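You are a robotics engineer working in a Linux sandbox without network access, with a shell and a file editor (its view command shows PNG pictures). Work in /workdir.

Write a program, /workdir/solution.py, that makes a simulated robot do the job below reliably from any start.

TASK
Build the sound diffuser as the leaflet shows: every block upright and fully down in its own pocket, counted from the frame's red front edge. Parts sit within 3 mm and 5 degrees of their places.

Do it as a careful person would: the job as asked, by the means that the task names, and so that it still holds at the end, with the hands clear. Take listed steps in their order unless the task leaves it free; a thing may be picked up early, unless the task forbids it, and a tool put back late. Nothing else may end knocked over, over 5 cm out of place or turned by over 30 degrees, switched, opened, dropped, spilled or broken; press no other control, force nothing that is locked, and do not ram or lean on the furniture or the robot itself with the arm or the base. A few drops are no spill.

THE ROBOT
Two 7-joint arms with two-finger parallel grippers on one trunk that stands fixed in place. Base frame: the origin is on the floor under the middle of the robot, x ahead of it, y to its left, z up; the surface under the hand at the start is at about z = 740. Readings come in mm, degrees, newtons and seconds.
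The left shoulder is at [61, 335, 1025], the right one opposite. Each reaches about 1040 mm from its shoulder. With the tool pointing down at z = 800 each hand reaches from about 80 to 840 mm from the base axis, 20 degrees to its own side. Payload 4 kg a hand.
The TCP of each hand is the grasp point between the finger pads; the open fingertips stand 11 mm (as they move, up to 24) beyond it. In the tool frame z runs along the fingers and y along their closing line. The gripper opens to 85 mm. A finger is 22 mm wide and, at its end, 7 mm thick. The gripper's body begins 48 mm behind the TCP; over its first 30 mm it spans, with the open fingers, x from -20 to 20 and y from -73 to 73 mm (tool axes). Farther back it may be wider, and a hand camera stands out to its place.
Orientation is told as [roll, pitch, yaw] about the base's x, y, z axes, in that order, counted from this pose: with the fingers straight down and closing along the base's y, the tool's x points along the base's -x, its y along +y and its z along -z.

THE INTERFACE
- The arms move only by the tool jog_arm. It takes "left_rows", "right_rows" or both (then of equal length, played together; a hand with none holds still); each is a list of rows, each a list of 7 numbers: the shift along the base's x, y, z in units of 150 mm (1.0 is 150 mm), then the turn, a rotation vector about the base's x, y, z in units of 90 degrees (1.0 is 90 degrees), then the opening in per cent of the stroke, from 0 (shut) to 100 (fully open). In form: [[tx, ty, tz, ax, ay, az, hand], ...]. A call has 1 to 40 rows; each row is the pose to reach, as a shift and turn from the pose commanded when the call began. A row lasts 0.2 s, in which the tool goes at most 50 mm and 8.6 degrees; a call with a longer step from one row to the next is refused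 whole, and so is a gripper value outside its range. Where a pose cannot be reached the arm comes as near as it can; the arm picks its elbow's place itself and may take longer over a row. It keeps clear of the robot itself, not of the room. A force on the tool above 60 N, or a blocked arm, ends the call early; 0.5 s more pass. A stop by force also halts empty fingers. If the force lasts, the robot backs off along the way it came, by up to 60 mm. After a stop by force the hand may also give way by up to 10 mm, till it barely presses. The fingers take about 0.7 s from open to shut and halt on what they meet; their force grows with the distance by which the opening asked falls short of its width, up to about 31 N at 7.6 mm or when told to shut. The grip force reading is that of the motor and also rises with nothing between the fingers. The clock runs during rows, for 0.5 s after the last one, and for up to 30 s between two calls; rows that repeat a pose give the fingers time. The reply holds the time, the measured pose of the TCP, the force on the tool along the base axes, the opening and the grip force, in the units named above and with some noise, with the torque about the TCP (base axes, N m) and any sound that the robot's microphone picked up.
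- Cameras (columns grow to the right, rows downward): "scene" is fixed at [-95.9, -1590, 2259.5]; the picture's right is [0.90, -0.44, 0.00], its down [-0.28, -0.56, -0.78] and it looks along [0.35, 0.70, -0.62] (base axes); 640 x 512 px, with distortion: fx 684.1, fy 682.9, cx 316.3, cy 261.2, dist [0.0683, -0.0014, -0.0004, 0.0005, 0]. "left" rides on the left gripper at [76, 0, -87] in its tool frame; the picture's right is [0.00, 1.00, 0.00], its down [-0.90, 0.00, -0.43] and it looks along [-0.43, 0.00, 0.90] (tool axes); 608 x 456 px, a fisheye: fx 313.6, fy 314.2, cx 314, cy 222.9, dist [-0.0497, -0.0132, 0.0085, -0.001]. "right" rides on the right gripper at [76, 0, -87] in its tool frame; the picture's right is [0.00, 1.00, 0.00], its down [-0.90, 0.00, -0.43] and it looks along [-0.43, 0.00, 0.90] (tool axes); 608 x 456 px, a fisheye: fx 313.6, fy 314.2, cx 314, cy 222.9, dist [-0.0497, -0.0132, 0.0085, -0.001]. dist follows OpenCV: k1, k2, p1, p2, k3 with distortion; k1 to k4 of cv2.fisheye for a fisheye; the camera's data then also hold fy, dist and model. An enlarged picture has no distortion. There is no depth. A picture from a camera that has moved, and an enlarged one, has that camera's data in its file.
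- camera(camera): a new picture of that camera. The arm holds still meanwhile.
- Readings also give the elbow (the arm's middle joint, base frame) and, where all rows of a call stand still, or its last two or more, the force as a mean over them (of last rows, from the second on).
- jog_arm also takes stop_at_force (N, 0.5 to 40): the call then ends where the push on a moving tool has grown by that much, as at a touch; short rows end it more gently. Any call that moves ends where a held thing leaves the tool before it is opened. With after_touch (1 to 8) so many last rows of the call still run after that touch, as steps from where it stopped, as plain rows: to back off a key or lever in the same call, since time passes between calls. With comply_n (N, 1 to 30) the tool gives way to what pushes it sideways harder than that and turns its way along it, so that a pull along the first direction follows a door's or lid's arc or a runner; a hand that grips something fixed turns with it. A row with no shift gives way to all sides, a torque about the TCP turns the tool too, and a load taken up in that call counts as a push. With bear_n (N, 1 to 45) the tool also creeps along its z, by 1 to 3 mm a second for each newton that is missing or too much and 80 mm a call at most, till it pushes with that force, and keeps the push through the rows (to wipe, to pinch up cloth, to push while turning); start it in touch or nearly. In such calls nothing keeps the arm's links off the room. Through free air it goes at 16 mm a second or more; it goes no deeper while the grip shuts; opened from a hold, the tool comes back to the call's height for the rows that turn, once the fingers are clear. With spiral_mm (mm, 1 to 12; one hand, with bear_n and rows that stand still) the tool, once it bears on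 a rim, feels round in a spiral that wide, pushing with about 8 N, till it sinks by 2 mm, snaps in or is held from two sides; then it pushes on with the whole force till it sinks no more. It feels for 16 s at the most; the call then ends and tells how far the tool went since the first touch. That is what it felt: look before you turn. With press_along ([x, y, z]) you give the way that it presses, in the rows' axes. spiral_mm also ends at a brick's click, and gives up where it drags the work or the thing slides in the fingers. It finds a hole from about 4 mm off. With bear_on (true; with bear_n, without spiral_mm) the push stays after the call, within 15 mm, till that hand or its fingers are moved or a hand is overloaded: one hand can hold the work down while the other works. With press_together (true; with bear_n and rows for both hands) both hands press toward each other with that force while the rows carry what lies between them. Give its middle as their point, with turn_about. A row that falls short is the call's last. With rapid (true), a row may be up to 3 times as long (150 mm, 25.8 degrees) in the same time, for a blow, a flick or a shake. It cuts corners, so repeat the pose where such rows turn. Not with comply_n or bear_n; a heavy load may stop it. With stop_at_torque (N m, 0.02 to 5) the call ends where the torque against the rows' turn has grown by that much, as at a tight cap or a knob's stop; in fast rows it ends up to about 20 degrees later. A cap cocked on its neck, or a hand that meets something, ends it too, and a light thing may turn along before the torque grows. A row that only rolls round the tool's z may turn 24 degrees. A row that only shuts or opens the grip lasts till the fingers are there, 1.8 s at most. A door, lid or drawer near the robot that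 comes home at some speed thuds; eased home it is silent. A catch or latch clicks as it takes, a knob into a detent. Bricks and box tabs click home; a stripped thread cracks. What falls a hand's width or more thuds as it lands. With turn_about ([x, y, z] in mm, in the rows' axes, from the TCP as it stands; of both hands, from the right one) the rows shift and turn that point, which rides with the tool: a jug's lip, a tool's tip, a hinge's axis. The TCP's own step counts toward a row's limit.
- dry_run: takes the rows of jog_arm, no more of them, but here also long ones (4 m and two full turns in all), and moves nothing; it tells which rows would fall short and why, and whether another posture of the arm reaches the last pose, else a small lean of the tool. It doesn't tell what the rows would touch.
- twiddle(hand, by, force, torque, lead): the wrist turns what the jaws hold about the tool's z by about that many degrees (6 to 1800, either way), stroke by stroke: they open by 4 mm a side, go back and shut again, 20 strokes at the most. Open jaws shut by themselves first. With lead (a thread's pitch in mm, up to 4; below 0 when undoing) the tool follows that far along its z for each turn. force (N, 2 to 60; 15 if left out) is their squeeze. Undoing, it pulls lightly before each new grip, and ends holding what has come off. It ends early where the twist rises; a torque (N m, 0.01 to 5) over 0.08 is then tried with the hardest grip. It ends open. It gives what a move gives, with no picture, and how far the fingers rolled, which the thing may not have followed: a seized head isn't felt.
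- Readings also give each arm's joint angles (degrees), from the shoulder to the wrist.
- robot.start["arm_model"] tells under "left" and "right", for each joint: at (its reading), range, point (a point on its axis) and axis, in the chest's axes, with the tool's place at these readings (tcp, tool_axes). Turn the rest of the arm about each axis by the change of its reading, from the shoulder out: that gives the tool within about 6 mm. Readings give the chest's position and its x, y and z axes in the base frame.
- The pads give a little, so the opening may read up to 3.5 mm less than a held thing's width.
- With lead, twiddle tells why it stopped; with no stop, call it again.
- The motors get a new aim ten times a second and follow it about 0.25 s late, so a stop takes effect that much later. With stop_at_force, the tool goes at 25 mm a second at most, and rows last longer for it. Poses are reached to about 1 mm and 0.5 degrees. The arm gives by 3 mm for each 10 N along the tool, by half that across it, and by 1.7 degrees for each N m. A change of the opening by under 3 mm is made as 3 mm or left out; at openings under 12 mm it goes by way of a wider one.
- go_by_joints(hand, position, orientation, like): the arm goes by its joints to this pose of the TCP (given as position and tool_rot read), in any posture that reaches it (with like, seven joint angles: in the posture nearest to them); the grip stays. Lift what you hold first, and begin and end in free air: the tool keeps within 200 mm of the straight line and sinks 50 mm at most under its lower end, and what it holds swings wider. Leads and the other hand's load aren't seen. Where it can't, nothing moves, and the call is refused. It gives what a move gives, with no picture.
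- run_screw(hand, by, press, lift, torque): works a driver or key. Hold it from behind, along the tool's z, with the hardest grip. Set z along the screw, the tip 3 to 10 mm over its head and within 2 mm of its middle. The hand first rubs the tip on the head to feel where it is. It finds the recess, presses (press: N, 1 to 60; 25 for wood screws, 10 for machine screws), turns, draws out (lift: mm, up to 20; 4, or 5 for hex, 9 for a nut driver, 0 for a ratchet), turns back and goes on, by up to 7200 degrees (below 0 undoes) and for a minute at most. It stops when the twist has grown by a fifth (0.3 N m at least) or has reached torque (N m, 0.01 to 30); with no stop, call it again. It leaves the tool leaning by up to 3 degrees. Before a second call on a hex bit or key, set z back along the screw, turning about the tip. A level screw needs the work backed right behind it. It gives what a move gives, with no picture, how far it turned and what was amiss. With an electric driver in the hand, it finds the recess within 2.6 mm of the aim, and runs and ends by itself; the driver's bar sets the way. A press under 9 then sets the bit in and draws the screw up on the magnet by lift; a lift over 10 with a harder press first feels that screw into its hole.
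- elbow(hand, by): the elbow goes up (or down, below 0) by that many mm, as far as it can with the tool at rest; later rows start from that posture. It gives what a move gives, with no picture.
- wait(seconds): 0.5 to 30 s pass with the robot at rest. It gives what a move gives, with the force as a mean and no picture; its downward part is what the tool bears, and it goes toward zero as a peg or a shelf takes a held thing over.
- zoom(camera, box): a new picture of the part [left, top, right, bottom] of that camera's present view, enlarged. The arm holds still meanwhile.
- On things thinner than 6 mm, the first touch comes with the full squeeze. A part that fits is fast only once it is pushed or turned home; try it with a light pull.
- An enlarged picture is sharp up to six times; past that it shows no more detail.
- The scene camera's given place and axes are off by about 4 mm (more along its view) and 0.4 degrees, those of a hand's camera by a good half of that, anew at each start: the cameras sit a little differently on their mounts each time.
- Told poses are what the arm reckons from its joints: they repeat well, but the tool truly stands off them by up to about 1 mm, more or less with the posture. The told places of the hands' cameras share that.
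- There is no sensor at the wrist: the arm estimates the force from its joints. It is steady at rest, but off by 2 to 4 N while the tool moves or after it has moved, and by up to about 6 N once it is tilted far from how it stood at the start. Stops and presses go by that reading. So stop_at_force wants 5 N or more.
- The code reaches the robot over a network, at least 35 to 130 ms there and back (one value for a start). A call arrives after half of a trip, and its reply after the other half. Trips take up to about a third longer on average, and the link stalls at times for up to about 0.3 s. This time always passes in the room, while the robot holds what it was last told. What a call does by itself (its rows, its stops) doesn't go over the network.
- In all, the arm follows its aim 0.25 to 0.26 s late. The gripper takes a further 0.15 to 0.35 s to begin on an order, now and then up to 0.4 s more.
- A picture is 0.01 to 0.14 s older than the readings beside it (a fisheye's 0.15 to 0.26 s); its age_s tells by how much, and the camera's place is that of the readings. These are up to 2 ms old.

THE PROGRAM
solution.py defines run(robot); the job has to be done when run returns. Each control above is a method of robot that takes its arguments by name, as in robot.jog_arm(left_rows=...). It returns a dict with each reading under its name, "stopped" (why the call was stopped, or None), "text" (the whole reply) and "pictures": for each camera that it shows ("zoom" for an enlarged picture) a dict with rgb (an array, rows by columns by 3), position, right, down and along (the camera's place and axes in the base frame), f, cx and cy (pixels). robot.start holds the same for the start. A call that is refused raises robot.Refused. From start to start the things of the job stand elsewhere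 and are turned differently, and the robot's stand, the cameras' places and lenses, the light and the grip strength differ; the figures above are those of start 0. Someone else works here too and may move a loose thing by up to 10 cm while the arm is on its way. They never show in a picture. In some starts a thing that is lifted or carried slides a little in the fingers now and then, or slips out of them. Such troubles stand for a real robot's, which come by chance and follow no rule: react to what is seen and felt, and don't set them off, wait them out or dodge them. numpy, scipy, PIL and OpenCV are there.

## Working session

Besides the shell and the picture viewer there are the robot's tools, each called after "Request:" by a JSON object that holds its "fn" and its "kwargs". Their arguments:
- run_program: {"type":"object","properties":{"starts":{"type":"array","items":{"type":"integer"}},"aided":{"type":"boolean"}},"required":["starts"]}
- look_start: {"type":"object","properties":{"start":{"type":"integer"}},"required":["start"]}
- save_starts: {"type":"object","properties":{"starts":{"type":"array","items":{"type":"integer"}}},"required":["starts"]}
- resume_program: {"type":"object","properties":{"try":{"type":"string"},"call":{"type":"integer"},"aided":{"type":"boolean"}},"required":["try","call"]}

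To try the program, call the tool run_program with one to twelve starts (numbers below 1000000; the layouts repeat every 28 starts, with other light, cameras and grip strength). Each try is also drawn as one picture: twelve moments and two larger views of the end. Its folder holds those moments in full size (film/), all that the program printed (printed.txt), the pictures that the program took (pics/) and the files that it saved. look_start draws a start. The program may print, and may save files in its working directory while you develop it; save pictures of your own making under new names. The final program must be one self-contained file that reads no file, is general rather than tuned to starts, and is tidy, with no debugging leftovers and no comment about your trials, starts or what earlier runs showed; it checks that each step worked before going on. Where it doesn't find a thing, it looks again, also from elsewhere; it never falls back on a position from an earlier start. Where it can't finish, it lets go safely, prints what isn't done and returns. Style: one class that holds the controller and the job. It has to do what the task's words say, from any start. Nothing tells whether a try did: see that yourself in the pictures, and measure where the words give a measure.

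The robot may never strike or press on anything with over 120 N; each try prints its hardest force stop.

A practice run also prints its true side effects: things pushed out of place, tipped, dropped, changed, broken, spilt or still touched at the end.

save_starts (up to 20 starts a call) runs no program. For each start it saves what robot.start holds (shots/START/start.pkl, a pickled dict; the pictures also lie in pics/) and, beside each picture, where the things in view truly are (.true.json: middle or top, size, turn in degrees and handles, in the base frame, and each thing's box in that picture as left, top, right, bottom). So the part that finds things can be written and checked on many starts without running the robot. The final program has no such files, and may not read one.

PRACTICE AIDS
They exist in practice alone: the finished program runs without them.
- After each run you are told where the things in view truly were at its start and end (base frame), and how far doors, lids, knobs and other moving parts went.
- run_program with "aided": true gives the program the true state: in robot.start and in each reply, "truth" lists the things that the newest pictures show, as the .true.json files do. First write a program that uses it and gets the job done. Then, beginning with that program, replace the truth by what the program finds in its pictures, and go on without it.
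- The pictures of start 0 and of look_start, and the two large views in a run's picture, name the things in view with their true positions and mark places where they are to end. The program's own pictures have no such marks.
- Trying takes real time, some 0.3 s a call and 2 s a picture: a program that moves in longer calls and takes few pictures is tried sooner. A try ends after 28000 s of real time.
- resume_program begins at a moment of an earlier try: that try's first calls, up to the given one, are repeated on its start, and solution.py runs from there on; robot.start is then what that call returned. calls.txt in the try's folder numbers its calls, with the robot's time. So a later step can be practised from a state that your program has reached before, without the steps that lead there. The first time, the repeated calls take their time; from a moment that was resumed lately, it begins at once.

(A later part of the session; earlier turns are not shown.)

```bash
cd /workdir && cat src/b_vision.py
```

```text
# ---------------------------------------------------------------- pictures

def ramp(values, start, end):
    return np.clip((values - start) / (end - start), 0.0, 1.0)


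def colour_classes(rgb):
    """How much each pixel looks like each material, from 0 to 1, by its chromaticity and brightness."""
    logs = np.log(rgb + 4.0)
    redness, yellowness = logs[..., 0] - logs[..., 1], logs[..., 1] - logs[..., 2]
    value = rgb.max(-1)
    hue, strength = np.degrees(np.arctan2(yellowness, redness)), np.hypot(redness, yellowness)
    woody = ramp(hue, 44, 51) * ramp(hue, 92, 82) * ramp(redness, 0.48, 0.40) * ramp(yellowness, 0.85, 0.7)
    rusty = ramp(hue, 14, 22) * ramp(hue, 68, 62)
    vivid = strength + 0.3 * np.log((value + 4.0) / 100.0)
    teal = ramp(-redness, 0.17, 0.27) * ramp(yellowness + 0.6 * redness, 0.16, 0.06) * ramp(value, 12, 20)
    return {
        "cream": woody * ramp(strength, 0.13, 0.2) * ramp(strength, 0.62, 0.46) * ramp(value, 55, 80),
        "orange": rusty * ramp(redness, 0.36, 0.44) * ramp(vivid, 0.52, 0.66),
        "teal": teal,
        "brown": (ramp(hue, 5, 15) * ramp(hue, 53, 46) * ramp(redness, 0.12, 0.2) * ramp(vivid, 0.66, 0.52)
                  * ramp(value, 12, 20)),
        "wood": woody * ramp(strength, 0.2, 0.32) * ramp(value, 30, 50),
        "red": ramp(hue, 28, 21) * ramp(hue, -15, -5) * ramp(redness, 0.4, 0.55) * ramp(value, 45, 65),
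        "any": np.ones_like(value),
        "table": ramp(yellowness, 0.14, 0.08) * ramp(redness, 0.11, 0.05) * (1 - teal) * ramp(value, 35, 55),
    }


def white_balance(picture):
    """Gains that take a camera's colour cast out, judged by the blue-grey table."""
    rgb = cv2.blur(picture["rgb"].astype(np.float32), (5, 5)).reshape(-1, 3)
    logs = np.log(rgb + 4.0)
    table = (rgb.min(1) > 50) & (logs[:, 0] - logs[:, 2] < 0.15) & (np.abs(logs[:, 0] - logs[:, 1]) < 0.2)
    if table.mean() < 0.05:
        return np.ones(3)
    return np.exp(np.array([-0.07, 0.0, 0.025]) - np.median(logs[table] - logs[table, 1:2], 0))


def make_view(picture, gains, cover):
    """A picture ready for measuring; cover holds the boxes of the hand that are in its way."""
    rgb = cv2.GaussianBlur((picture["rgb"] * gains).astype(np.float32), (0, 0), 0.7)
    told = pose(picture["position"], np.column_stack([picture[key] for key in ("right", "down", "along")]))
    told.axes = Rotation.from_matrix(told.axes).as_matrix()
    return SimpleNamespace(
        rgb=rgb, colours=colour_classes(cv2.GaussianBlur(rgb, (0, 0), 0.7)), told=told, camera=told,
        focal=np.array([picture["f"], picture.get("fy", picture["f"])]),
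        middle=np.array([picture["cx"], picture["cy"]]) - 0.5,
        fisheye=picture["dist"] if picture.get("model") == "fisheye" else None, cover=cover)


def project(view, points):
    local = (points - view.camera.centre) @ view.camera.axes
    flat, depth = local[..., :2], local[..., 2:]
    if view.fisheye is None:
        return view.middle + view.focal * flat / np.maximum(depth, 1e-3)
    radius = np.maximum(np.linalg.norm(flat, axis=-1, keepdims=True), 1e-6)
    angle = np.arctan2(radius, depth)
    bent = angle * np.polyval([*view.fisheye[::-1], 1.0], np.minimum(angle, 1.3) ** 2)
    return view.middle + view.focal * flat * bent / radius


def in_picture(view, points, margin=3):
    pixels = project(view, points)
    inside = ((pixels > margin) & (pixels < np.array(view.rgb.shape[1::-1]) - 1 - margin)).all(-1)
    return inside & (unit(points - view.camera.centre) @ view.camera.axes[:, 2] > 0.6)


def sample(image, pixels):
    """The image's values at an array of pixel positions with two leading axes."""
    return cv2.remap(image, pixels.astype(np.float32), None, cv2.INTER_LINEAR, borderValue=0)


# ---------------------------------------------------------------- fitting outlines

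def edges_of(points, along, outward, colour, faint=False):
    """Edge points that have the colour on their inner side; a faint edge may have it on the outer side too."""
    return SimpleNamespace(points=points, along=np.broadcast_to(along, points.shape),
                           outward=np.broadcast_to(outward, points.shape), colour=colour, faint=faint)


def facing(box, eye, axis, side):
    """The cosine of the angle under which the eye sees a face of the box."""
    normal = side * box.axes[:, axis]
    return unit(eye - box.centre - normal * box.half[axis]) @ normal


def box_outline(box, eye, colour, spacing=4.0, rounding=ROUNDING, every=False):
    """The outline of the faces of a box that show their colour to the eye, or else every edge that it sees."""
    core = box.half - rounding
    cosines = {(axis, side): facing(box, eye, axis, side) for axis in range(3) for side in (-1, 1)}
    parts = []
    for (front, front_side), (back, back_side) in itertools.permutations(cosines, 2):
        better, worse = cosines[front, front_side], cosines[back, back_side]
        if front == back or worse >= better or not (better > 0.06 if every else worse < GLARE <= better):
            continue
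        axis, up, out = 3 - front - back, front_side * box.axes[:, front], back_side * box.axes[:, back]
        middle = box.centre + up * core[front] + out * core[back]
        normal = np.cross(box.axes[:, axis], unit(middle - eye))
        count = max(3, int(2 * core[axis] * np.linalg.norm(normal) / spacing))
        normal = unit(normal) * np.sign(normal @ out)
        middle = middle + rounding * (unit(up + out) if worse > 0.02 else normal)
        points = middle + np.linspace(-1, 1, count)[:, None] * (core[axis] - 3) * box.axes[:, axis]
        parts.append(edges_of(points, box.axes[:, axis], normal, colour if better >= GLARE else "any",
                              faint=every or worse > 0.02))
    return parts


def frame_outline(frame, eye, filled):
    """The edges of the board, of the empty pockets' floors and of the seated blocks."""
    local = (eye - frame.centre) @ frame.axes
    parts = box_outline(frame_boxes(frame)[0], eye, "wood", spacing=8.0, rounding=1.2)
    grid = frame_boxes(frame)[1]
    parts = [only(part, ~hidden(part.points, eye, [changed(grid, half=grid.half + 2)])) for part in parts]
    steps = np.linspace(-14, 14, 6)[:, None]
    for cell in CELLS:
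        if cell in filled:
            parts += box_outline(seated(filled[cell], cell, frame), eye, filled[cell], spacing=6.0)
            continue
        middle = pocket_middle(cell)
        for side in np.array([[1.0, 0, 0], [0, 1, 0], [-1, 0, 0], [0, -1, 0]]):
            slope = ((local - middle) @ side - POCKET / 2) / (local[2] - SHOULDER)
            if slope < 0.5:
                point = middle + side * POCKET / 2 + UP * (SHOULDER - FLOOR) * (slope > 0)
                along = np.cross(UP, side)
                points = frame.centre + (point + steps * along) @ frame.axes.T
                parts.append(edges_of(points, frame.axes @ along, frame.axes @ side, "wood"))
    return parts


def only(edges, keep):
    return changed(edges, points=edges.points[keep], along=edges.along[keep], outward=edges.outward[keep])


def trace(view, parts, reach, blockers):
    """Seeks the picture's edges across the expected ones.

    Each row of the result is a visible point with the plane through the eye in which its edge was found.
    """
    eye = view.camera.centre
    points, along, outward = (np.concatenate([getattr(part, key) for part in parts])
                              for key in ("points", "along", "outward"))
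    counts = [len(part.points) for part in parts]
    colours, faint = (np.repeat([getattr(part, key) for part in parts], counts) for key in ("colour", "faint"))
    across = unit(np.cross(along, points - eye))
    across *= np.sign((across * outward).sum(1))[:, None]
    pixel = 1 / np.maximum(np.linalg.norm(project(view, points + across) - project(view, points), axis=1), 1e-3)
    seen = in_picture(view, points, 5) & ~hidden(points - across * 1.5 * pixel[:, None], eye, blockers)
    seen &= ~hidden(points, eye, [changed(box, half=box.half + 1.5) for box in view.cover])
    seen &= ~faint | (reach <= 2)
    points, along, across, pixel, colours, faint = (part[seen] for part in (points, along, across, pixel, colours, faint))
    if not len(points):
        return np.zeros((0, 9))

    step = np.maximum(0.6 * pixel, reach / 12)
    offsets = step[:, None] * np.arange(-18, 19)
    profile, own = 0.0, np.zeros(offsets.shape)
    for shift in (-1.3, 0.0, 1.3):
        pixels = project(view, (points + shift * along)[:, None] + offsets[..., None] * across[:, None])
        profile = profile + sample(view.rgb, pixels) / 3
        for colour in set(colours):
            rows = colours == colour
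            own[rows] += sample(view.colours[colour], pixels[rows]) / 3
    slope = np.linalg.norm(gaussian_filter1d(profile, 1.0, axis=1, order=1), axis=2)
    contrast = 4 * slope / (gaussian_filter1d(profile.max(2), 3.0, axis=1) + 25)
    inner = (np.roll(own, 3, axis=1) + np.roll(own, 5, axis=1)) / 2
    outer = (np.roll(own, -3, axis=1) + np.roll(own, -5, axis=1)) / 2
    limit = np.maximum(reach, 1.8 * pixel)[:, None]
    peak = (slope >= np.roll(slope, 1, axis=1)) & (slope > np.roll(slope, -1, axis=1)) & (np.abs(offsets) <= limit)
    border = np.maximum(inner - np.where(faint, 0.3, 0.85)[:, None] * outer, 0)
    score = peak * np.sqrt(contrast) * border * (1 - 0.4 * (offsets / limit) ** 2)
    rows, best = np.arange(len(points)), np.clip(score.argmax(1), 1, 35)
    before, at, after = slope[rows, best - 1], slope[rows, best], slope[rows, best + 1]
    found = offsets[rows, best] + step * np.clip((before - after) / (2 * (before - 2 * at + after) - 1e-6), -1, 1)
    normals = unit(np.cross(along, points + found[:, None] * across - eye))
    misses = (normals * (eye - points)).sum(1)
    return np.column_stack([points, normals, misses, np.maximum(0.3, 0.6 * pixel), ramp(score[rows, best], 0.08, 0.25)])


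def twist_rows(traced, about):
    """How each traced point moves across its edge with a shift and a turn about a point."""
    return np.column_stack([traced[:, 3:6], np.radians(np.cross(traced[:, :3] - about, traced[:, 3:6]))])


def twisted(thing, twist):
    return changed(thing, centre=thing.centre + twist[:3], axes=turned(twist[3:]) @ thing.axes)


def robust_step(rows, traced, reach, offset, spread):
    """Least squares that ignores stray edges, with a prior that draws the offset back to zero.

    Returns the step and the standard errors. Neighbouring points err alike, so each counts for a quarter.
    """
    misses, noise, trust = traced[:, 6:].T
    step = np.zeros(rows.shape[1])
    for scale in (reach / 2, reach / 3, reach / 5, reach / 8):
        width = np.maximum(scale, noise)
        weights = 0.25 * trust / noise ** 2 / (1 + ((misses - rows @ step) / width) ** 2) ** 2
        normal = rows.T @ (rows * weights[:, None]) + np.diag(spread ** -2.0)
        step = np.linalg.solve(normal, rows.T @ (weights * misses) - offset / spread ** 2)
    return step, np.sqrt(np.diag(np.linalg.inv(normal)))


def fit(thing, outline, views, blockers, spread, reaches=(6, 3, 1.5), basis=np.eye(3)):
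    """Moves a thing till its outline lies on the pictures' edges.

    spread tells how far it may shift along and turn about the axes of basis. The result also holds the
    number of visible points, the share of them that found their edge, and the standard errors.
    """
    spread, offset = np.maximum(np.array(spread, float), 1e-3), np.zeros(6)
    to_base = np.kron(np.eye(2), basis)
    for reach in reaches:
        traced = np.concatenate([trace(view, outline(thing, view.camera.centre), reach, blockers(thing))
                                 for view in views])
        rows = twist_rows(traced, thing.centre) @ to_base
        step, errors = robust_step(rows, traced, reach, offset, spread)
        thing, offset = twisted(thing, to_base @ step), offset + step
    hits = traced[:, 8] * (np.abs(traced[:, 6] - rows @ step) < 2 * traced[:, 7])
    return changed(thing, visible=len(hits), support=hits.sum() / max(len(hits), 1), errors=errors)


def fit_block(block, views, others, spread=(20, 20, 0, 0, 0, 20), **options):
    return fit(block, lambda box, eye: box_outline(box, eye, block.kind), views, lambda _: others, spread, **options)


def fit_frame(frame, filled, views, others, spread=(20, 20, 0, 0, 0, 10), **options):
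    def blockers(moved):
        return others + [seated(kind, cell, moved) for cell, kind in filled.items()]
    return fit(frame, lambda moved, eye: frame_outline(moved, eye, filled), views, blockers, spread, **options)


def stances(block):
    """The block, and where it is nearly a cube, the blocks on other faces that it may be mistaken for."""
    if np.ptp(block.half) > 5:
        return [block]
    others = [changed(block, axes=block.axes @ turned(turn)) for turn in ([90, 0, 0], [0, 90, 0])]
    return [block] + [shifted(other, UP * (bottom_of(block) - bottom_of(other))) for other in others]


def best_stance(block, views, others, spread, **options):
    fits = [fit_block(stance, views, others, spread, **options) for stance in stances(block)]
    return max(fits, key=lambda fitted: fitted.support + 0.1 * (tilt_of(fitted) < 10))


def refit_block(block, views, others):
    """Fits a block near where it was: along the table if it rests flat on it, else in all directions."""
    flat = np.abs(block.axes[2]).max() > 0.999 and bottom_of(block) < TABLE + 2
    return best_stance(block, views, others, (10, 10, 0, 0, 0, 10) if flat else (5, 5, 3, 4, 4, 5))


def fit_held(block, tool, view):
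    """Fits a held block. It is sought farther, slid or swivelled between the pads, only if it isn't where it was."""
    def fitted(guess, swivel, reaches):
        return fit(guess, lambda box, eye: box_outline(box, eye, block.kind, 3.0, every=True),
                   [changed(view, cover=[])], lambda _: [], (2, 0.7, 3, 0.1, swivel, 0.1), reaches, tool.axes)

    best = fitted(block, 0.1, (2, 2, 1.5))
    top = pose(block.centre + block.axes[:, 2] * block.half[2], block.axes)
    for swivels, spread in (([0], 0.1), (range(-24, 25, 4), 2)):
        if best.support > 0.72:
            break
        guesses = [carried(relative(block, top), carried(pose([ahead, 0, -down], turned([0, swivel, 0])), top))
                   for ahead in range(-9, 10, 3) for down in range(-8, 17, 4) for swivel in swivels]
        guesses = sorted((fitted(guess, spread, (2,)) for guess in guesses), key=lambda guess: -guess.support)
        moved = max((fitted(guess, spread, (2, 2, 1.5)) for guess in guesses[:10]), key=lambda guess: guess.support)
        if moved.support > best.support + 0.15:
            best = moved
    return best


def colour_share(box, colour, views, others):
    """How much of what the views see well of a box has the colour; not a number if they see too little of it."""
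    values = []
    for view, axis, side in itertools.product(views, range(3), (-1, 1)):
        if facing(box, view.camera.centre, axis, side) > GLARE + 0.1:
            half = np.where(np.arange(3) == axis, 0, np.maximum(box.half - 4, 0))
            points = skin(pose(box.centre + side * box.half[axis] * box.axes[:, axis], box.axes, half=half), 6)
            blockers = [changed(other, half=other.half + 2) for other in others + view.cover]
            seen = points[in_picture(view, points) & ~hidden(points, view.camera.centre, blockers)]
            if len(seen):
                values += list(sample(view.colours[colour], project(view, seen)[None])[0])
    return np.mean(values) if len(values) > 20 else np.nan


def shown_absent(block, views, others):
    return colour_share(block, "table", views, others) > 0.25 or colour_share(block, block.kind, views, others) < 0.15


def frame_shown(frame, filled, views, others):
    """Whether the views bear out a fitted frame by its edges, its red edge and the colours of its blocks."""
    blocks = [seated(kind, cell, frame) for cell, kind in filled.items()]
    red = carried(slab(RED_EDGE[:2], RED_EDGE[2:], (FLOOR, FLOOR + 0.5)), frame)
    absent = [shown_absent(block, views, others + [other for other in blocks if other is not block]) for block in blocks]
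    return (frame.visible > 40 and frame.support > 0.45 and sum(absent) <= 1 + len(blocks) // 6
            and not colour_share(red, "red", views, others + blocks + frame_boxes(frame)[1:]) < 0.25)


def fit_mount(frame, views):
    """Finds how a camera truly sits on its hand, from views of the empty frame taken in several attitudes."""
    mount, offset = ORIGIN, np.zeros(12)
    spread = np.array([2.5] * 3 + [0.3] * 3 + [20, 20, 0.5, 0.03, 0.03, 10])
    for reach in (8, 5, 3, 1.5, 1.5):
        rows, traces = [], []
        for view in views:
            view.camera = carried(mount, view.told)
            traced = trace(view, frame_outline(frame, view.camera.centre, {}), reach, [])
            traced[:, 8] *= min(1.0, 40 / max(traced[:, 8].sum(), 1))
            rows.append(np.column_stack([-twist_rows(traced, view.camera.centre) @ np.kron(np.eye(2), view.told.axes),
                                         twist_rows(traced, frame.centre)]))
            traces.append(traced)
        step, _ = robust_step(np.concatenate(rows), np.concatenate(traces), max(reach, 5), offset, spread)
        mount, frame, offset = twisted(mount, step[:6]), twisted(frame, step[6:]), offset + step
    return mount


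# ---------------------------------------------------------------- searching the table

def area_round(point, reach):
    return point[0] - reach, point[0] + reach, point[1] - reach, point[1] + reach


def table_grid(area, spacing):
    xs, ys = np.arange(area[0], area[1], spacing), np.arange(area[2], area[3], spacing)
    return np.stack(np.meshgrid(xs, ys, [TABLE], indexing="ij"), -1)[:, :, 0]


def mapped(views, grid, heights, images):
    """The sum of what all views show at the grid's points, lifted to each of the heights."""
    total = 0.0
    for view, height in itertools.product(views, heights):
        points = grid + UP * height
        steep = ramp(-unit(points - view.camera.centre)[..., 2], 0.45, 0.8)
        total = total + sample(np.dstack(images(view.colours)), project(view, points)) * steep[..., None]
    return (total / len(heights)).astype(np.float32)


def stencil(rectangle, heading, spacing):
    """A filter kernel that averages over a turned rectangle (left, right, front, back)."""
    size = int(np.hypot(np.abs(rectangle[:2]).max(), np.abs(rectangle[2:]).max()) / spacing) + 1
    steps = np.arange(-size, size + 1) * spacing
    local = np.stack(np.meshgrid(steps, steps, indexing="ij"), -1) @ turned(UP * heading)[:2, :2]
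    inside = np.minimum(local - rectangle[::2], rectangle[1::2] - local).min(-1)
    kernel = ramp(inside, -spacing / 2, spacing / 2).astype(np.float32)
    return kernel / kernel.sum()


def averaged(image, rectangle, heading, spacing):
    return cv2.filter2D(image, -1, stencil(np.array(rectangle), heading, spacing), borderType=cv2.BORDER_CONSTANT)


def peaks(scores, headings, grid, least, apart):
    """Places and headings of the score's peaks, the best first."""
    scores = np.array(scores)
    best = scores.max(0)
    spots = np.argwhere((best == maximum_filter(best, apart)) & (best > least))
    return [(grid[i, j], headings[scores[:, i, j].argmax()]) for i, j in sorted(spots, key=lambda s: -best[tuple(s)])]


def find_frame(views, area, filled, others=()):
    """The frame, known by its red edge beside a board that hides the table; None if it isn't seen."""
    spacing, headings = 4.0, np.arange(0, 360, 3.0)
    grid = table_grid(area, spacing)
    red, bare, wood = np.moveaxis(mapped(views, grid, [FLOOR], lambda c: [c["red"], c["table"], c["wood"]]), -1, 0)
    total = red + bare + wood + 0.3
    scores = [averaged(red / total, RED_EDGE, heading, spacing)
              + averaged((0.5 * wood - bare) / total, BOARD, heading, spacing) for heading in headings]
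    fits = [fit_frame(pose(centre, turned(UP * heading)), filled, views, list(others), reaches=(12, 8, 4, 3))
            for centre, heading in peaks(scores, headings, grid, 0.15, 15)[:3]]
    fits = [frame for frame in fits if frame.visible > 100 and frame.support > 0.3]
    return max(fits, key=lambda frame: frame.support, default=None)


def block_guesses(views, area, kind, lying):
    """Places on the table where the views' colours suit a standing or a lying block."""
    spacing, length = 3.0, HEIGHTS[kind] if lying else SIDE
    height = SIDE if lying else HEIGHTS[kind]
    grid = table_grid(area, spacing)
    own, bare = np.moveaxis(mapped(views, grid, [height, height, height / 2, 2],
                                   lambda c: [c[kind], c["table"]]), -1, 0)
    share = own / (own + bare + 0.25)
    shape, headings = np.array([-length, length, -SIDE, SIDE]) / 2, np.arange(0, 180 if lying else 90, 9.0)
    scores = [1.6 * averaged(share, shape, heading, spacing)
              - 0.9 * averaged(share, shape + [-8, 8, -8, 8], heading, spacing) for heading in headings]
    stance = turned([0, 90, 0]) if lying else np.eye(3)
    return [block_at(kind, centre + UP * height / 2, turned(UP * heading) @ stance)
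            for centre, heading in peaks(scores, headings, grid, 0.5, 9)[:20]]


def overlapping(block, boxes):
    return clearance(skin(changed(block, half=block.half - 4), 10), boxes) < 0


def find_blocks(views, area, kinds, known, lying=False):
    """The blocks on the table that the views show, besides the known boxes."""
    guesses = [guess for kind in kinds for stance in {False, lying} for guess in block_guesses(views, area, kind, stance)
               if not overlapping(guess, known)]
    found = []
    for least in (0.7, 0.55, 0.45):
        guesses = [fit_block(guess, views, known + found) for guess in guesses if not overlapping(guess, found)]
        for guess in sorted(guesses, key=lambda block: -block.support):
            if guess.support > least and guess.visible > 25 and not overlapping(guess, known + found):
                found.append(guess)
    return found


# ---------------------------------------------------------------- the leaflet

def quadrilaterals(view):
    """The four-cornered drawings on the paper in a picture without distortion, as clockwise pixel corners."""
    grey = view.rgb[..., 2]
    paper = cv2.blur(cv2.dilate(cv2.medianBlur(grey, 5), np.ones((61, 61), np.uint8)), (61, 61))
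    for share, thin in itertools.product((0.8, 0.7, 0.6), (7, 13)):
        ink = (grey < share * paper).astype(np.uint8)
        ink = cv2.morphologyEx(ink, cv2.MORPH_OPEN, np.ones((thin, thin), np.uint8))
        ink = cv2.morphologyEx(ink, cv2.MORPH_CLOSE, np.ones((3, 3), np.uint8))
        for contour in cv2.findContours(ink, cv2.RETR_LIST, cv2.CHAIN_APPROX_NONE)[0]:
            hull = cv2.convexHull(contour)
            quad = cv2.approxPolyDP(hull, 0.03 * cv2.arcLength(hull, True), True)
            if len(quad) == 4 and cv2.contourArea(quad) > max(3000, 0.9 * cv2.contourArea(hull)):
                yield quad[:, 0].astype(np.float32)


def read_plan(view):
    """The leaflet's view from above: which kind goes in which pocket, and the drawing's corner rays."""
    left, right, front, back = BOARD
    board = np.float32([[left, front], [left, back], [right, back], [right, front]])
    patch = np.stack(np.meshgrid(*[np.linspace(-12, 12, 5)] * 2), -1).reshape(-1, 2)
    spots = np.array([pocket_middle(cell)[:2] + patch for cell in CELLS])
    edge = np.column_stack([np.linspace(-110, 110, 25), np.full(25, np.mean(RED_EDGE[2:]))])[None]
    kinds, best = list(HEIGHTS), None
    for quad, quarter in itertools.product(quadrilaterals(view), range(4)):
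        quad = np.roll(quad, quarter, axis=0)
        mapping = cv2.getPerspectiveTransform(board, quad)
        red = sample(view.colours["red"], cv2.perspectiveTransform(edge, mapping)).mean()
        pixels = cv2.perspectiveTransform(spots, mapping)
        votes = np.array([sample(view.colours[kind], pixels).mean(1) for kind in kinds])
        ranked = np.sort(votes, axis=0)
        sureness = min(red, (ranked[-1] - ranked[-2]).min())
        if sureness > 0.25 and (best is None or sureness > best.sureness):
            rays = unit(np.column_stack([(quad - view.middle) / view.focal, np.ones(4)]) @ view.camera.axes.T)
            best = SimpleNamespace(plan={cell: kinds[index] for cell, index in zip(CELLS, votes.argmax(0))},
                                   sureness=sureness, eye=view.camera.centre, rays=rays)
    return best


def nearest_point(eyes, rays):
    """The point that lies nearest to all the lines."""
    across = [np.eye(3) - np.outer(ray, ray) for ray in rays]
    return np.linalg.solve(sum(across) + 1e-9 * np.eye(3), sum(part @ eye for part, eye in zip(across, eyes)))
```

```bash
cd /workdir && cat src/c_planning.py && sed -n 1,330p src/d_controller.py
```

```text
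# ---------------------------------------------------------------- grips and paths

def grip_on(kind, lean):
    """The tool's pose in the coordinates of a block whose top it grips, shallow enough to clear lower blocks."""
    axes = attitude(0, lean)
    depth = 18 - 10 * abs(axes[0, 2])
    tip = np.array([depth / 2 * np.tan(np.radians(lean)), 0, HEIGHTS[kind] / 2 - depth])
    return pose(tip - fingertip(SIDE) * axes[:, 2], axes)


def alike(block):
    """The eight poses in which a block fills the same space."""
    return [changed(block, axes=block.axes @ turned(UP * 90 * quarter) @ turned([180 * flip, 0, 0]))
            for flip in range(2) for quarter in range(4)]


def nearest_alike(block, axes):
    return max(alike(block), key=lambda other: np.trace(other.axes.T @ axes))


def squeezed(block):
    """A block in tool coordinates once the pads have centred it; its z points to the gripped end."""
    axis = unit(block.axes[:, 2] * [1, 0, 1]) * -np.sign(block.axes[2, 2])
    return block_at(block.kind, block.centre * [1, 0, 1], np.column_stack([np.cross([0, 1, 0], axis), [0, 1, 0], axis]))


@functools.cache
def hand_skin(opening):
    return np.concatenate([skin(box, 5.0) for box in hand_boxes(opening)])


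def hand_clearance(tool, opening, boxes):
    """The room between the hand and the boxes, counted up to 25 mm."""
    points = tool.centre + hand_skin(opening) @ tool.axes.T
    least = min(25.0, points[:, 2].min() - TABLE)
    for box in boxes:
        extent = np.abs(box.axes) @ box.half + least
        near = points[(np.abs(points - box.centre) < extent).all(1)]
        if len(near):
            least = min(least, clearance(near, [box]))
    return least


def line(start, end, step):
    """Poses from one tool pose to another, with heading and lean changing evenly and never across the back."""
    first, last = (Rotation.from_matrix(tool.axes @ attitude(0, 0)).as_euler("ZYX", degrees=True)
                   for tool in (start, end))
    count = int(np.ceil(max(1, np.linalg.norm(end.centre - start.centre) / step, np.linalg.norm(last - first) / 7)))
    return [pose(start.centre + share * (end.centre - start.centre),
                 Rotation.from_euler("ZYX", first + share * (last - first), degrees=True).as_matrix() @ attitude(0, 0))
            for share in np.arange(1, count + 1) / count]


def leaflet_box(readings):
    """The space that the leaflet takes, from where its plan was seen."""
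    front_left, back_left, back_right, front_right = (
        nearest_point([seen.eye for seen in readings], [seen.rays[corner] for seen in readings]) for corner in range(4))
    right = level(bearing(back_right + front_right - back_left - front_left))
    normal = unit(np.cross(right, back_left + back_right - front_left - front_right))
    middle = (front_left + back_left + back_right + front_right) / 4
    return carried(slab(*LEAFLET), pose(middle, np.column_stack([right, np.cross(normal, right), normal])))


# ---------------------------------------------------------------- the controller

class DiffuserBuilder:
    """Drives the arms, keeps track of the frame and the blocks, and does the job."""

    def __init__(self, robot):
        start = robot.start
        self.robot = robot
        self.reading = start
        self.shoulder = {hand: np.array(start["chest position"])
                         + np.array(start["arm_model"][hand]["point"][1]) @ np.array(start["chest axes"])
                         for hand in HANDS}
        self.gains = {hand: white_balance(start["pictures"][hand]) for hand in HANDS}
        self.mount = dict.fromkeys(HANDS, ORIGIN)  # how each camera truly sits, from its told pose
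        self.aim = {hand: self.tool(hand) for hand in HANDS}  # the commanded poses
        self.opening = dict.fromkeys(HANDS, STROKE)
        self.hand = "left"  # the hand at work
        self.held = None  # its block, in tool coordinates
        self.unreachable = []  # pairs of a hand and a tool pose
        self.frame = None
        self.plan = {}
        self.leaflet = []
        self.loose = []
        self.filled = {}
        self.last_seen = None  # where a missing block is sought first

    # ------------------------------------------------------------ what stands on the table

    def seated_blocks(self):
        return [seated(kind, cell, self.frame) for cell, kind in self.filled.items()]

    def things(self, but=None):
        board = frame_boxes(self.frame) + self.seated_blocks() if self.frame else []
        return board + self.leaflet + [block for block in self.loose if block is not but]

    def held_block(self):
        return [carried(self.held, self.tool())] if self.held else []

    def ceiling(self):
        """The height above which the hand and its block move freely."""
        blocks = self.loose + self.seated_blocks()
        return max([TABLE + max(HEIGHTS.values())] + [top_of(block) for block in blocks]) + HEADROOM

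    def missing(self):
        """How many blocks of each kind are unaccounted for."""
        known = [block.kind for block in self.loose + self.held_block()] + list(self.filled.values())
        return {kind: list(self.plan.values()).count(kind) - known.count(kind) for kind in HEIGHTS}

    def forget(self, block):
        self.loose = [other for other in self.loose if other is not block]

    # ------------------------------------------------------------ moving

    def tool(self, hand=None):
        hand = hand or self.hand
        turn = Rotation.from_euler("xyz", self.reading[f"{hand}_tool_rot"], degrees=True)
        return pose(self.reading[f"{hand}_position"], turn.as_matrix() @ TOOL_AT_ZERO)

    def width(self):
        return self.reading[f"{self.hand}_opening"]

    def rows(self, path):
        aim, opening = self.aim[self.hand], 100 * self.opening[self.hand] / STROKE
        rows = [np.r_[(stop.centre - aim.centre) / 150, turn_between(aim.axes, stop.axes) / 90, opening] for stop in path]
        return {f"{self.hand}_rows": np.array(rows).tolist()}

    def play(self, path, **options):
        self.reading = self.robot.jog_arm(**self.rows(path), **options)
        if self.reading["stopped"]: dbg("stopped", self.reading["stopped"][:150], self.tool().centre)  # DBG
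        self.aim[self.hand] = self.tool() if self.reading["stopped"] else path[-1]
        return not self.reading["stopped"]

    def move(self, *goals, step=45):
        """Goes through free air and lets the arm come to rest; tells whether it arrived."""
        path = [stop for start, end in zip((self.aim[self.hand], *goals), goals) for stop in line(start, end, step)]
        parts = np.array_split(np.array(path), np.ceil(len(path) / 14))
        parts[-1] = [*parts[-1], path[-1], path[-1]]
        if not all(self.play(part) for part in parts):
            return False
        distance, angle = apart(self.tool(), path[-1])
        if distance > 4 or angle > 2.5:
            dbg("short", self.hand, path[-1].centre, distance, angle, self.reading[f"{self.hand}_joint angles"])  # DBG
            self.aim[self.hand] = self.tool()
            return False
        return True

    def feel(self, goal, step=20):
        """Goes straight down to the goal unless it meets something; returns how far above the goal it ended."""
        start = self.aim[self.hand]
        if not self.play(line(start, goal, step), stop_at_force=TOUCH) and apart(self.tool(), start)[1] < 1.5:
            share = (start.centre[2] - self.tool().centre[2]) / (start.centre[2] - goal.centre[2])
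            self.aim[self.hand] = changed(goal, centre=start.centre + share * (goal.centre - start.centre))
        return self.tool().centre[2] - goal.centre[2]

    def set_fingers(self, opening):
        self.opening[self.hand] = opening
        self.play([self.aim[self.hand]] * 2)

    def load(self):
        """The boxes of the hand and of what it holds, in tool coordinates."""
        return hand_boxes(SIDE) + ([self.held] if self.held else [])

    def above(self, tool):
        """The pose straight above a tool pose from which the hand can travel."""
        lowest = min(bottom_of(carried(box, tool)) for box in self.load())
        return shifted(tool, UP * max(0.0, self.ceiling() - lowest))

    def rise(self):
        """Goes straight up to the height for travel, if the hand is lower."""
        for _ in range(3):
            goal = self.above(self.aim[self.hand])
            if goal.centre[2] < self.aim[self.hand].centre[2] + 3 or self.move(goal, step=25):
                break

    def route(self, start, goal):
        """Corners of a way to the goal that leads over all blocks and in front of the leaflet."""
        points = np.concatenate([skin(box, 30) for box in self.load()])
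        for back in (0, 60, 120, 200):
            middle = line(start, goal, 1000)
            middle = changed(middle[len(middle) // 2], centre=(start.centre + goal.centre) / 2 - [back, 0, 0])
            stops = [start, middle, goal] if back else [start, goal]
            path = [stop for one, two in zip(stops, stops[1:]) for stop in line(one, two, 40)]
            lift = UP * max(self.above(stop).centre[2] - stop.centre[2] for stop in path)
            if all(clearance(stop.centre + lift + points @ stop.axes.T, self.leaflet) > 15 for stop in path[:-1]):
                break
        return stops[1:] if lift[2] < 5 else [shifted(stop, lift) for stop in stops] + [goal]

    def travel(self, goal):
        """Goes over everything to the goal, or to the pose above it; tells whether it arrived."""
        self.rise()
        goal = self.above(goal)
        if self.move(*self.route(self.aim[self.hand], goal)):
            return True
        if self.reading["stopped"]:
            return False
        return self.change_posture(goal)

    def change_posture(self, goal):
        """Takes the arm by its joints to well above a pose that its present posture doesn't reach."""
        high = shifted(goal, UP * 60)
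        self.move(shifted(self.aim[self.hand], UP * 60))
        angles = Rotation.from_matrix(high.axes @ TOOL_AT_ZERO).as_euler("xyz", degrees=True)
        try:
            self.reading = self.robot.go_by_joints(hand=self.hand, position=high.centre.tolist(),
                                                   orientation=angles.tolist())
        except self.robot.Refused:
            return False
        self.aim[self.hand] = self.tool()
        return not self.reading["stopped"] and self.move(goal)

    def park(self):
        self.travel(pose(PARKING * [1, HANDS[self.hand], 1], attitude(0, 25)))

    def use(self, hand):
        """Makes this the hand at work, with the other one out of its way and its elbow well above the table."""
        if hand != self.hand:
            self.park()
            self.hand = hand
        height = self.reading[f"{hand}_elbow"][2]
        if height < LOW_ELBOW:
            self.reading = self.robot.elbow(hand=hand, by=LOW_ELBOW + 150 - height)
            dbg("elbow", height, self.reading[f"{hand}_elbow"][2], self.tool().centre - self.aim[hand].centre, self.reading["stopped"])  # DBG

    def turn_cameras_forward(self):
        """Turns each hand half round, the way that its last joint has room for."""
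        for self.hand, side in HANDS.items():
            start = self.aim[self.hand]
            ready = changed(start, centre=np.array([450.0, 420.0 * side, 1030.0]))
            self.move(ready)
            joint = self.reading[f"{self.hand}_joint angles"][6]
            way = -np.sign(joint * self.robot.start["arm_model"][self.hand]["axis"][6][2])
            self.play([changed(ready, axes=turned(UP * way * angle) @ ready.axes) for angle in range(20, 161, 20)])

    # ------------------------------------------------------------ looking

    def look(self, box=None):
        """A picture from the working hand, or an enlarged part of it."""
        hand = self.hand
        reply = self.robot.zoom(camera=hand, box=box) if box else self.robot.camera(camera=hand)
        cover = [carried(part, self.tool()) for part in finger_boxes(self.width())]
        view = make_view(reply["pictures"]["zoom" if box else hand], self.gains[hand], cover)
        view.hand, view.camera = hand, carried(self.mount[hand], view.told)
        return view

    def survey(self, places, height=1010.0):
        """Views from above these places, each by the nearer hand."""
        views = []
        for x, y in sorted(places, key=lambda place: (place[1] > 0) != (self.hand == "left")):
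            self.use("left" if y > 0 else "right")
            self.travel(pose([x, y, height], attitude(0, 30)))
            views.append(self.look())
        return views

    def survey_table(self, round_number):
        """Views of the whole table, from other places in each round."""
        shift = (0, 45, -45)[round_number % 3]
        return self.survey([(x + shift, side * (y - shift)) for side in HANDS.values()
                            for x, y in ((420, 450), (420, 170), (610, 170), (610, 450))])

    def calibrate(self):
        """Measures on the empty frame how the working hand's camera sits."""
        side, views = HANDS[self.hand], []
        outward = bearing(self.frame.centre - self.shoulder[self.hand])
        for swing, lean, height in ((0, 35, 935), (-55, 25, 900), (55, 25, 900), (15 * side, 15, 890)):
            heading = outward + swing
            goal = pose([*(self.frame.centre - level(heading) * (15 + lean))[:2], height], attitude(heading, lean))
            while self.strain(self.hand, goal) == np.inf and goal.centre[0] > 400:
                goal = shifted(goal, -15 * level(outward))
            self.travel(goal)
            views.append(self.look(FRAME_ZOOM))
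        self.mount[self.hand] = fit_mount(self.frame, views)
        self.frame = fit_frame(self.frame, {}, views, [])
        dbg("mount", self.hand, self.mount[self.hand].centre, turn_between(np.eye(3), self.mount[self.hand].axes), self.frame.support)  # DBG

    def read_leaflet(self):
        """Reads the plan from several places till two readings agree, and notes where the leaflet stands."""
        readings = []
        for back, aside, lean in ((40, -130, 45), (110, -10, 50), (120, -200, 50), (40, 60, 45), (0, -60, 55), (120, 140, 50)):
            self.travel(pose([self.frame.centre[0] - back, self.frame.centre[1] + aside, 1000], attitude(0, lean)))
            seen = read_plan(self.look(LEAFLET_ZOOM))
            dbg("plan", seen and (seen.sureness, ["".join(seen.plan[c, r][0] for c in range(5)) for r in (3, 2, 1, 0)]))  # DBG
            if seen:
                readings.append(seen)
                agreeing = [other for other in readings if other.plan == seen.plan]
                if len(agreeing) > 1:
                    self.plan, self.leaflet = seen.plan, [leaflet_box(agreeing)]
                    return
        raise RuntimeError("the leaflet's plan could not be read")

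    def prepare(self):
        """Finds the frame, measures the cameras, reads the leaflet and finds the blocks."""
        self.turn_cameras_forward()
        for round_number in range(3):
            views = self.survey_table(round_number)
            self.frame = find_frame(views, FRAME_AREA, {})
            if self.frame:
                break
        else:
            raise RuntimeError("the frame was not found")
        dbg("frame", self.frame.centre, bearing(self.frame.axes[:, 0]), self.frame.support)  # DBG
        for hand in sorted(HANDS, key=lambda other: other != self.hand):
            self.use(hand)
            self.calibrate()
        self.read_leaflet()
        dbg("leaflet", self.leaflet[0].centre, self.leaflet[0].axes[:, 2])  # DBG
        for view in views:
            view.camera = carried(self.mount[view.hand], view.told)
        self.add_blocks(views, TABLE_AREA, upright=True)

    def locate_frame(self, views):
        """Measures the frame anew, seeking it if it has been moved; tells whether the views show it."""
        others = self.loose + self.held_block()
        frame = shifted(self.frame, UP * (TABLE - self.frame.centre[2]))
        frame = fit_frame(frame, self.filled, views, others, spread=(10, 10, 1, 0, 0, 5))
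        if not frame_shown(frame, self.filled, views, others):
            dbg("frame not shown", frame.support, frame.visible)  # DBG
            frame = find_frame(views, area_round(self.frame.centre, 320), self.filled, others)
            if not frame or not frame_shown(frame, self.filled, views, others):
                return False
        self.frame = frame
        return True

    def track(self, block, views):
        """Measures a loose block anew; it is forgotten, and None returned, if the views show that it isn't there."""
        others = self.things(but=block) + self.held_block()
        fitted = refit_block(block, views, others)
        self.forget(block)
        if fitted.visible > 20 and fitted.support > 0.6 and not shown_absent(fitted, views, others):
            block = fitted
        elif shown_absent(block, views, others):
            dbg("gone", block.kind, block.centre, fitted.support, fitted.visible, colour_share(block, block.kind, views, others), colour_share(block, "table", views, others))  # DBG
            self.last_seen = block.centre
            return None
        self.loose.append(block)
        return block

    def sits_in(self, cell, views):
        """Whether the views show the right block upright and fully down in a pocket; None if they don't show it."""
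        place = seated(self.plan[cell], cell, self.frame)
        others = [thing for thing in self.things() + self.held_block() if apart(thing, place)[0] > 1]
        block = best_stance(place, views, others, spread=(3, 3, 4, 0.5, 0.5, 3), reaches=(4, 2, 1.5))
        offset, angle = block.centre - place.centre, apart(block, place)[1]
        if len(views) == 1 or cell in self.filled and (block.support < 0.6 or np.abs(offset).max() > 2): dbg("  seat", cell, offset, angle, block.support, block.visible)  # DBG
        if block.visible < 15:
            return None
        return (block.support > 0.4 and np.hypot(*offset[:2]) < 3 and offset[2] < 5 and angle < 5
                and not shown_absent(block, views, others))

    def check_seats(self, cells, views):
        """Takes the pockets off the list of filled ones whose blocks the views show not to be home."""
        for cell in cells:
            if self.sits_in(cell, views) not in (True, None):
                dbg("unseated", cell)  # DBG
                self.last_seen = seated(self.filled.pop(cell), cell, self.frame).centre

    def add_blocks(self, views, area, upright=False):
        """Finds the missing blocks that the views show in the area."""
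        kinds = [kind for kind, count in self.missing().items() if count > 0]
        for block in find_blocks(views, area, kinds, self.things(), lying=not upright):
            if self.missing()[block.kind] > 0:
                self.loose.append(block)
                if not upright: dbg("found", block.kind, block.centre, tilt_of(block), block.support)  # DBG
        dbg("missing", self.missing())  # DBG

    def review(self, views, area):
        """Brings all that is known up to date with these views."""
        if self.locate_frame(views):
            self.check_seats(list(self.filled), views)
            for cell, kind in self.plan.items():
                if cell not in self.filled and self.missing()[kind] > 0 and self.sits_in(cell, views):
                    self.filled[cell] = kind
        for block in list(self.loose):
            self.track(block, views)
        self.add_blocks(views, area)

    def search(self):
        """Seeks the missing blocks, first round the place where one was last seen and then on the whole table."""
        for round_number in range(3):
            if max(self.missing().values()) <= 0:
                return
            if round_number == 0 and self.last_seen is not None:
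                x, y = np.clip(self.last_seen[:2] - [40, 0], [450, -480], [660, 480])
                views = self.survey([(x - 70, y - 90), (x + 50, y - 90), (x + 50, y + 90), (x - 70, y + 90)], height=960)
                self.review(views, area_round(self.last_seen, 300))
            else:
                self.review(self.survey_table(round_number), TABLE_AREA)

    # ------------------------------------------------------------ choosing the next move

    def strain(self, hand, tool):
```

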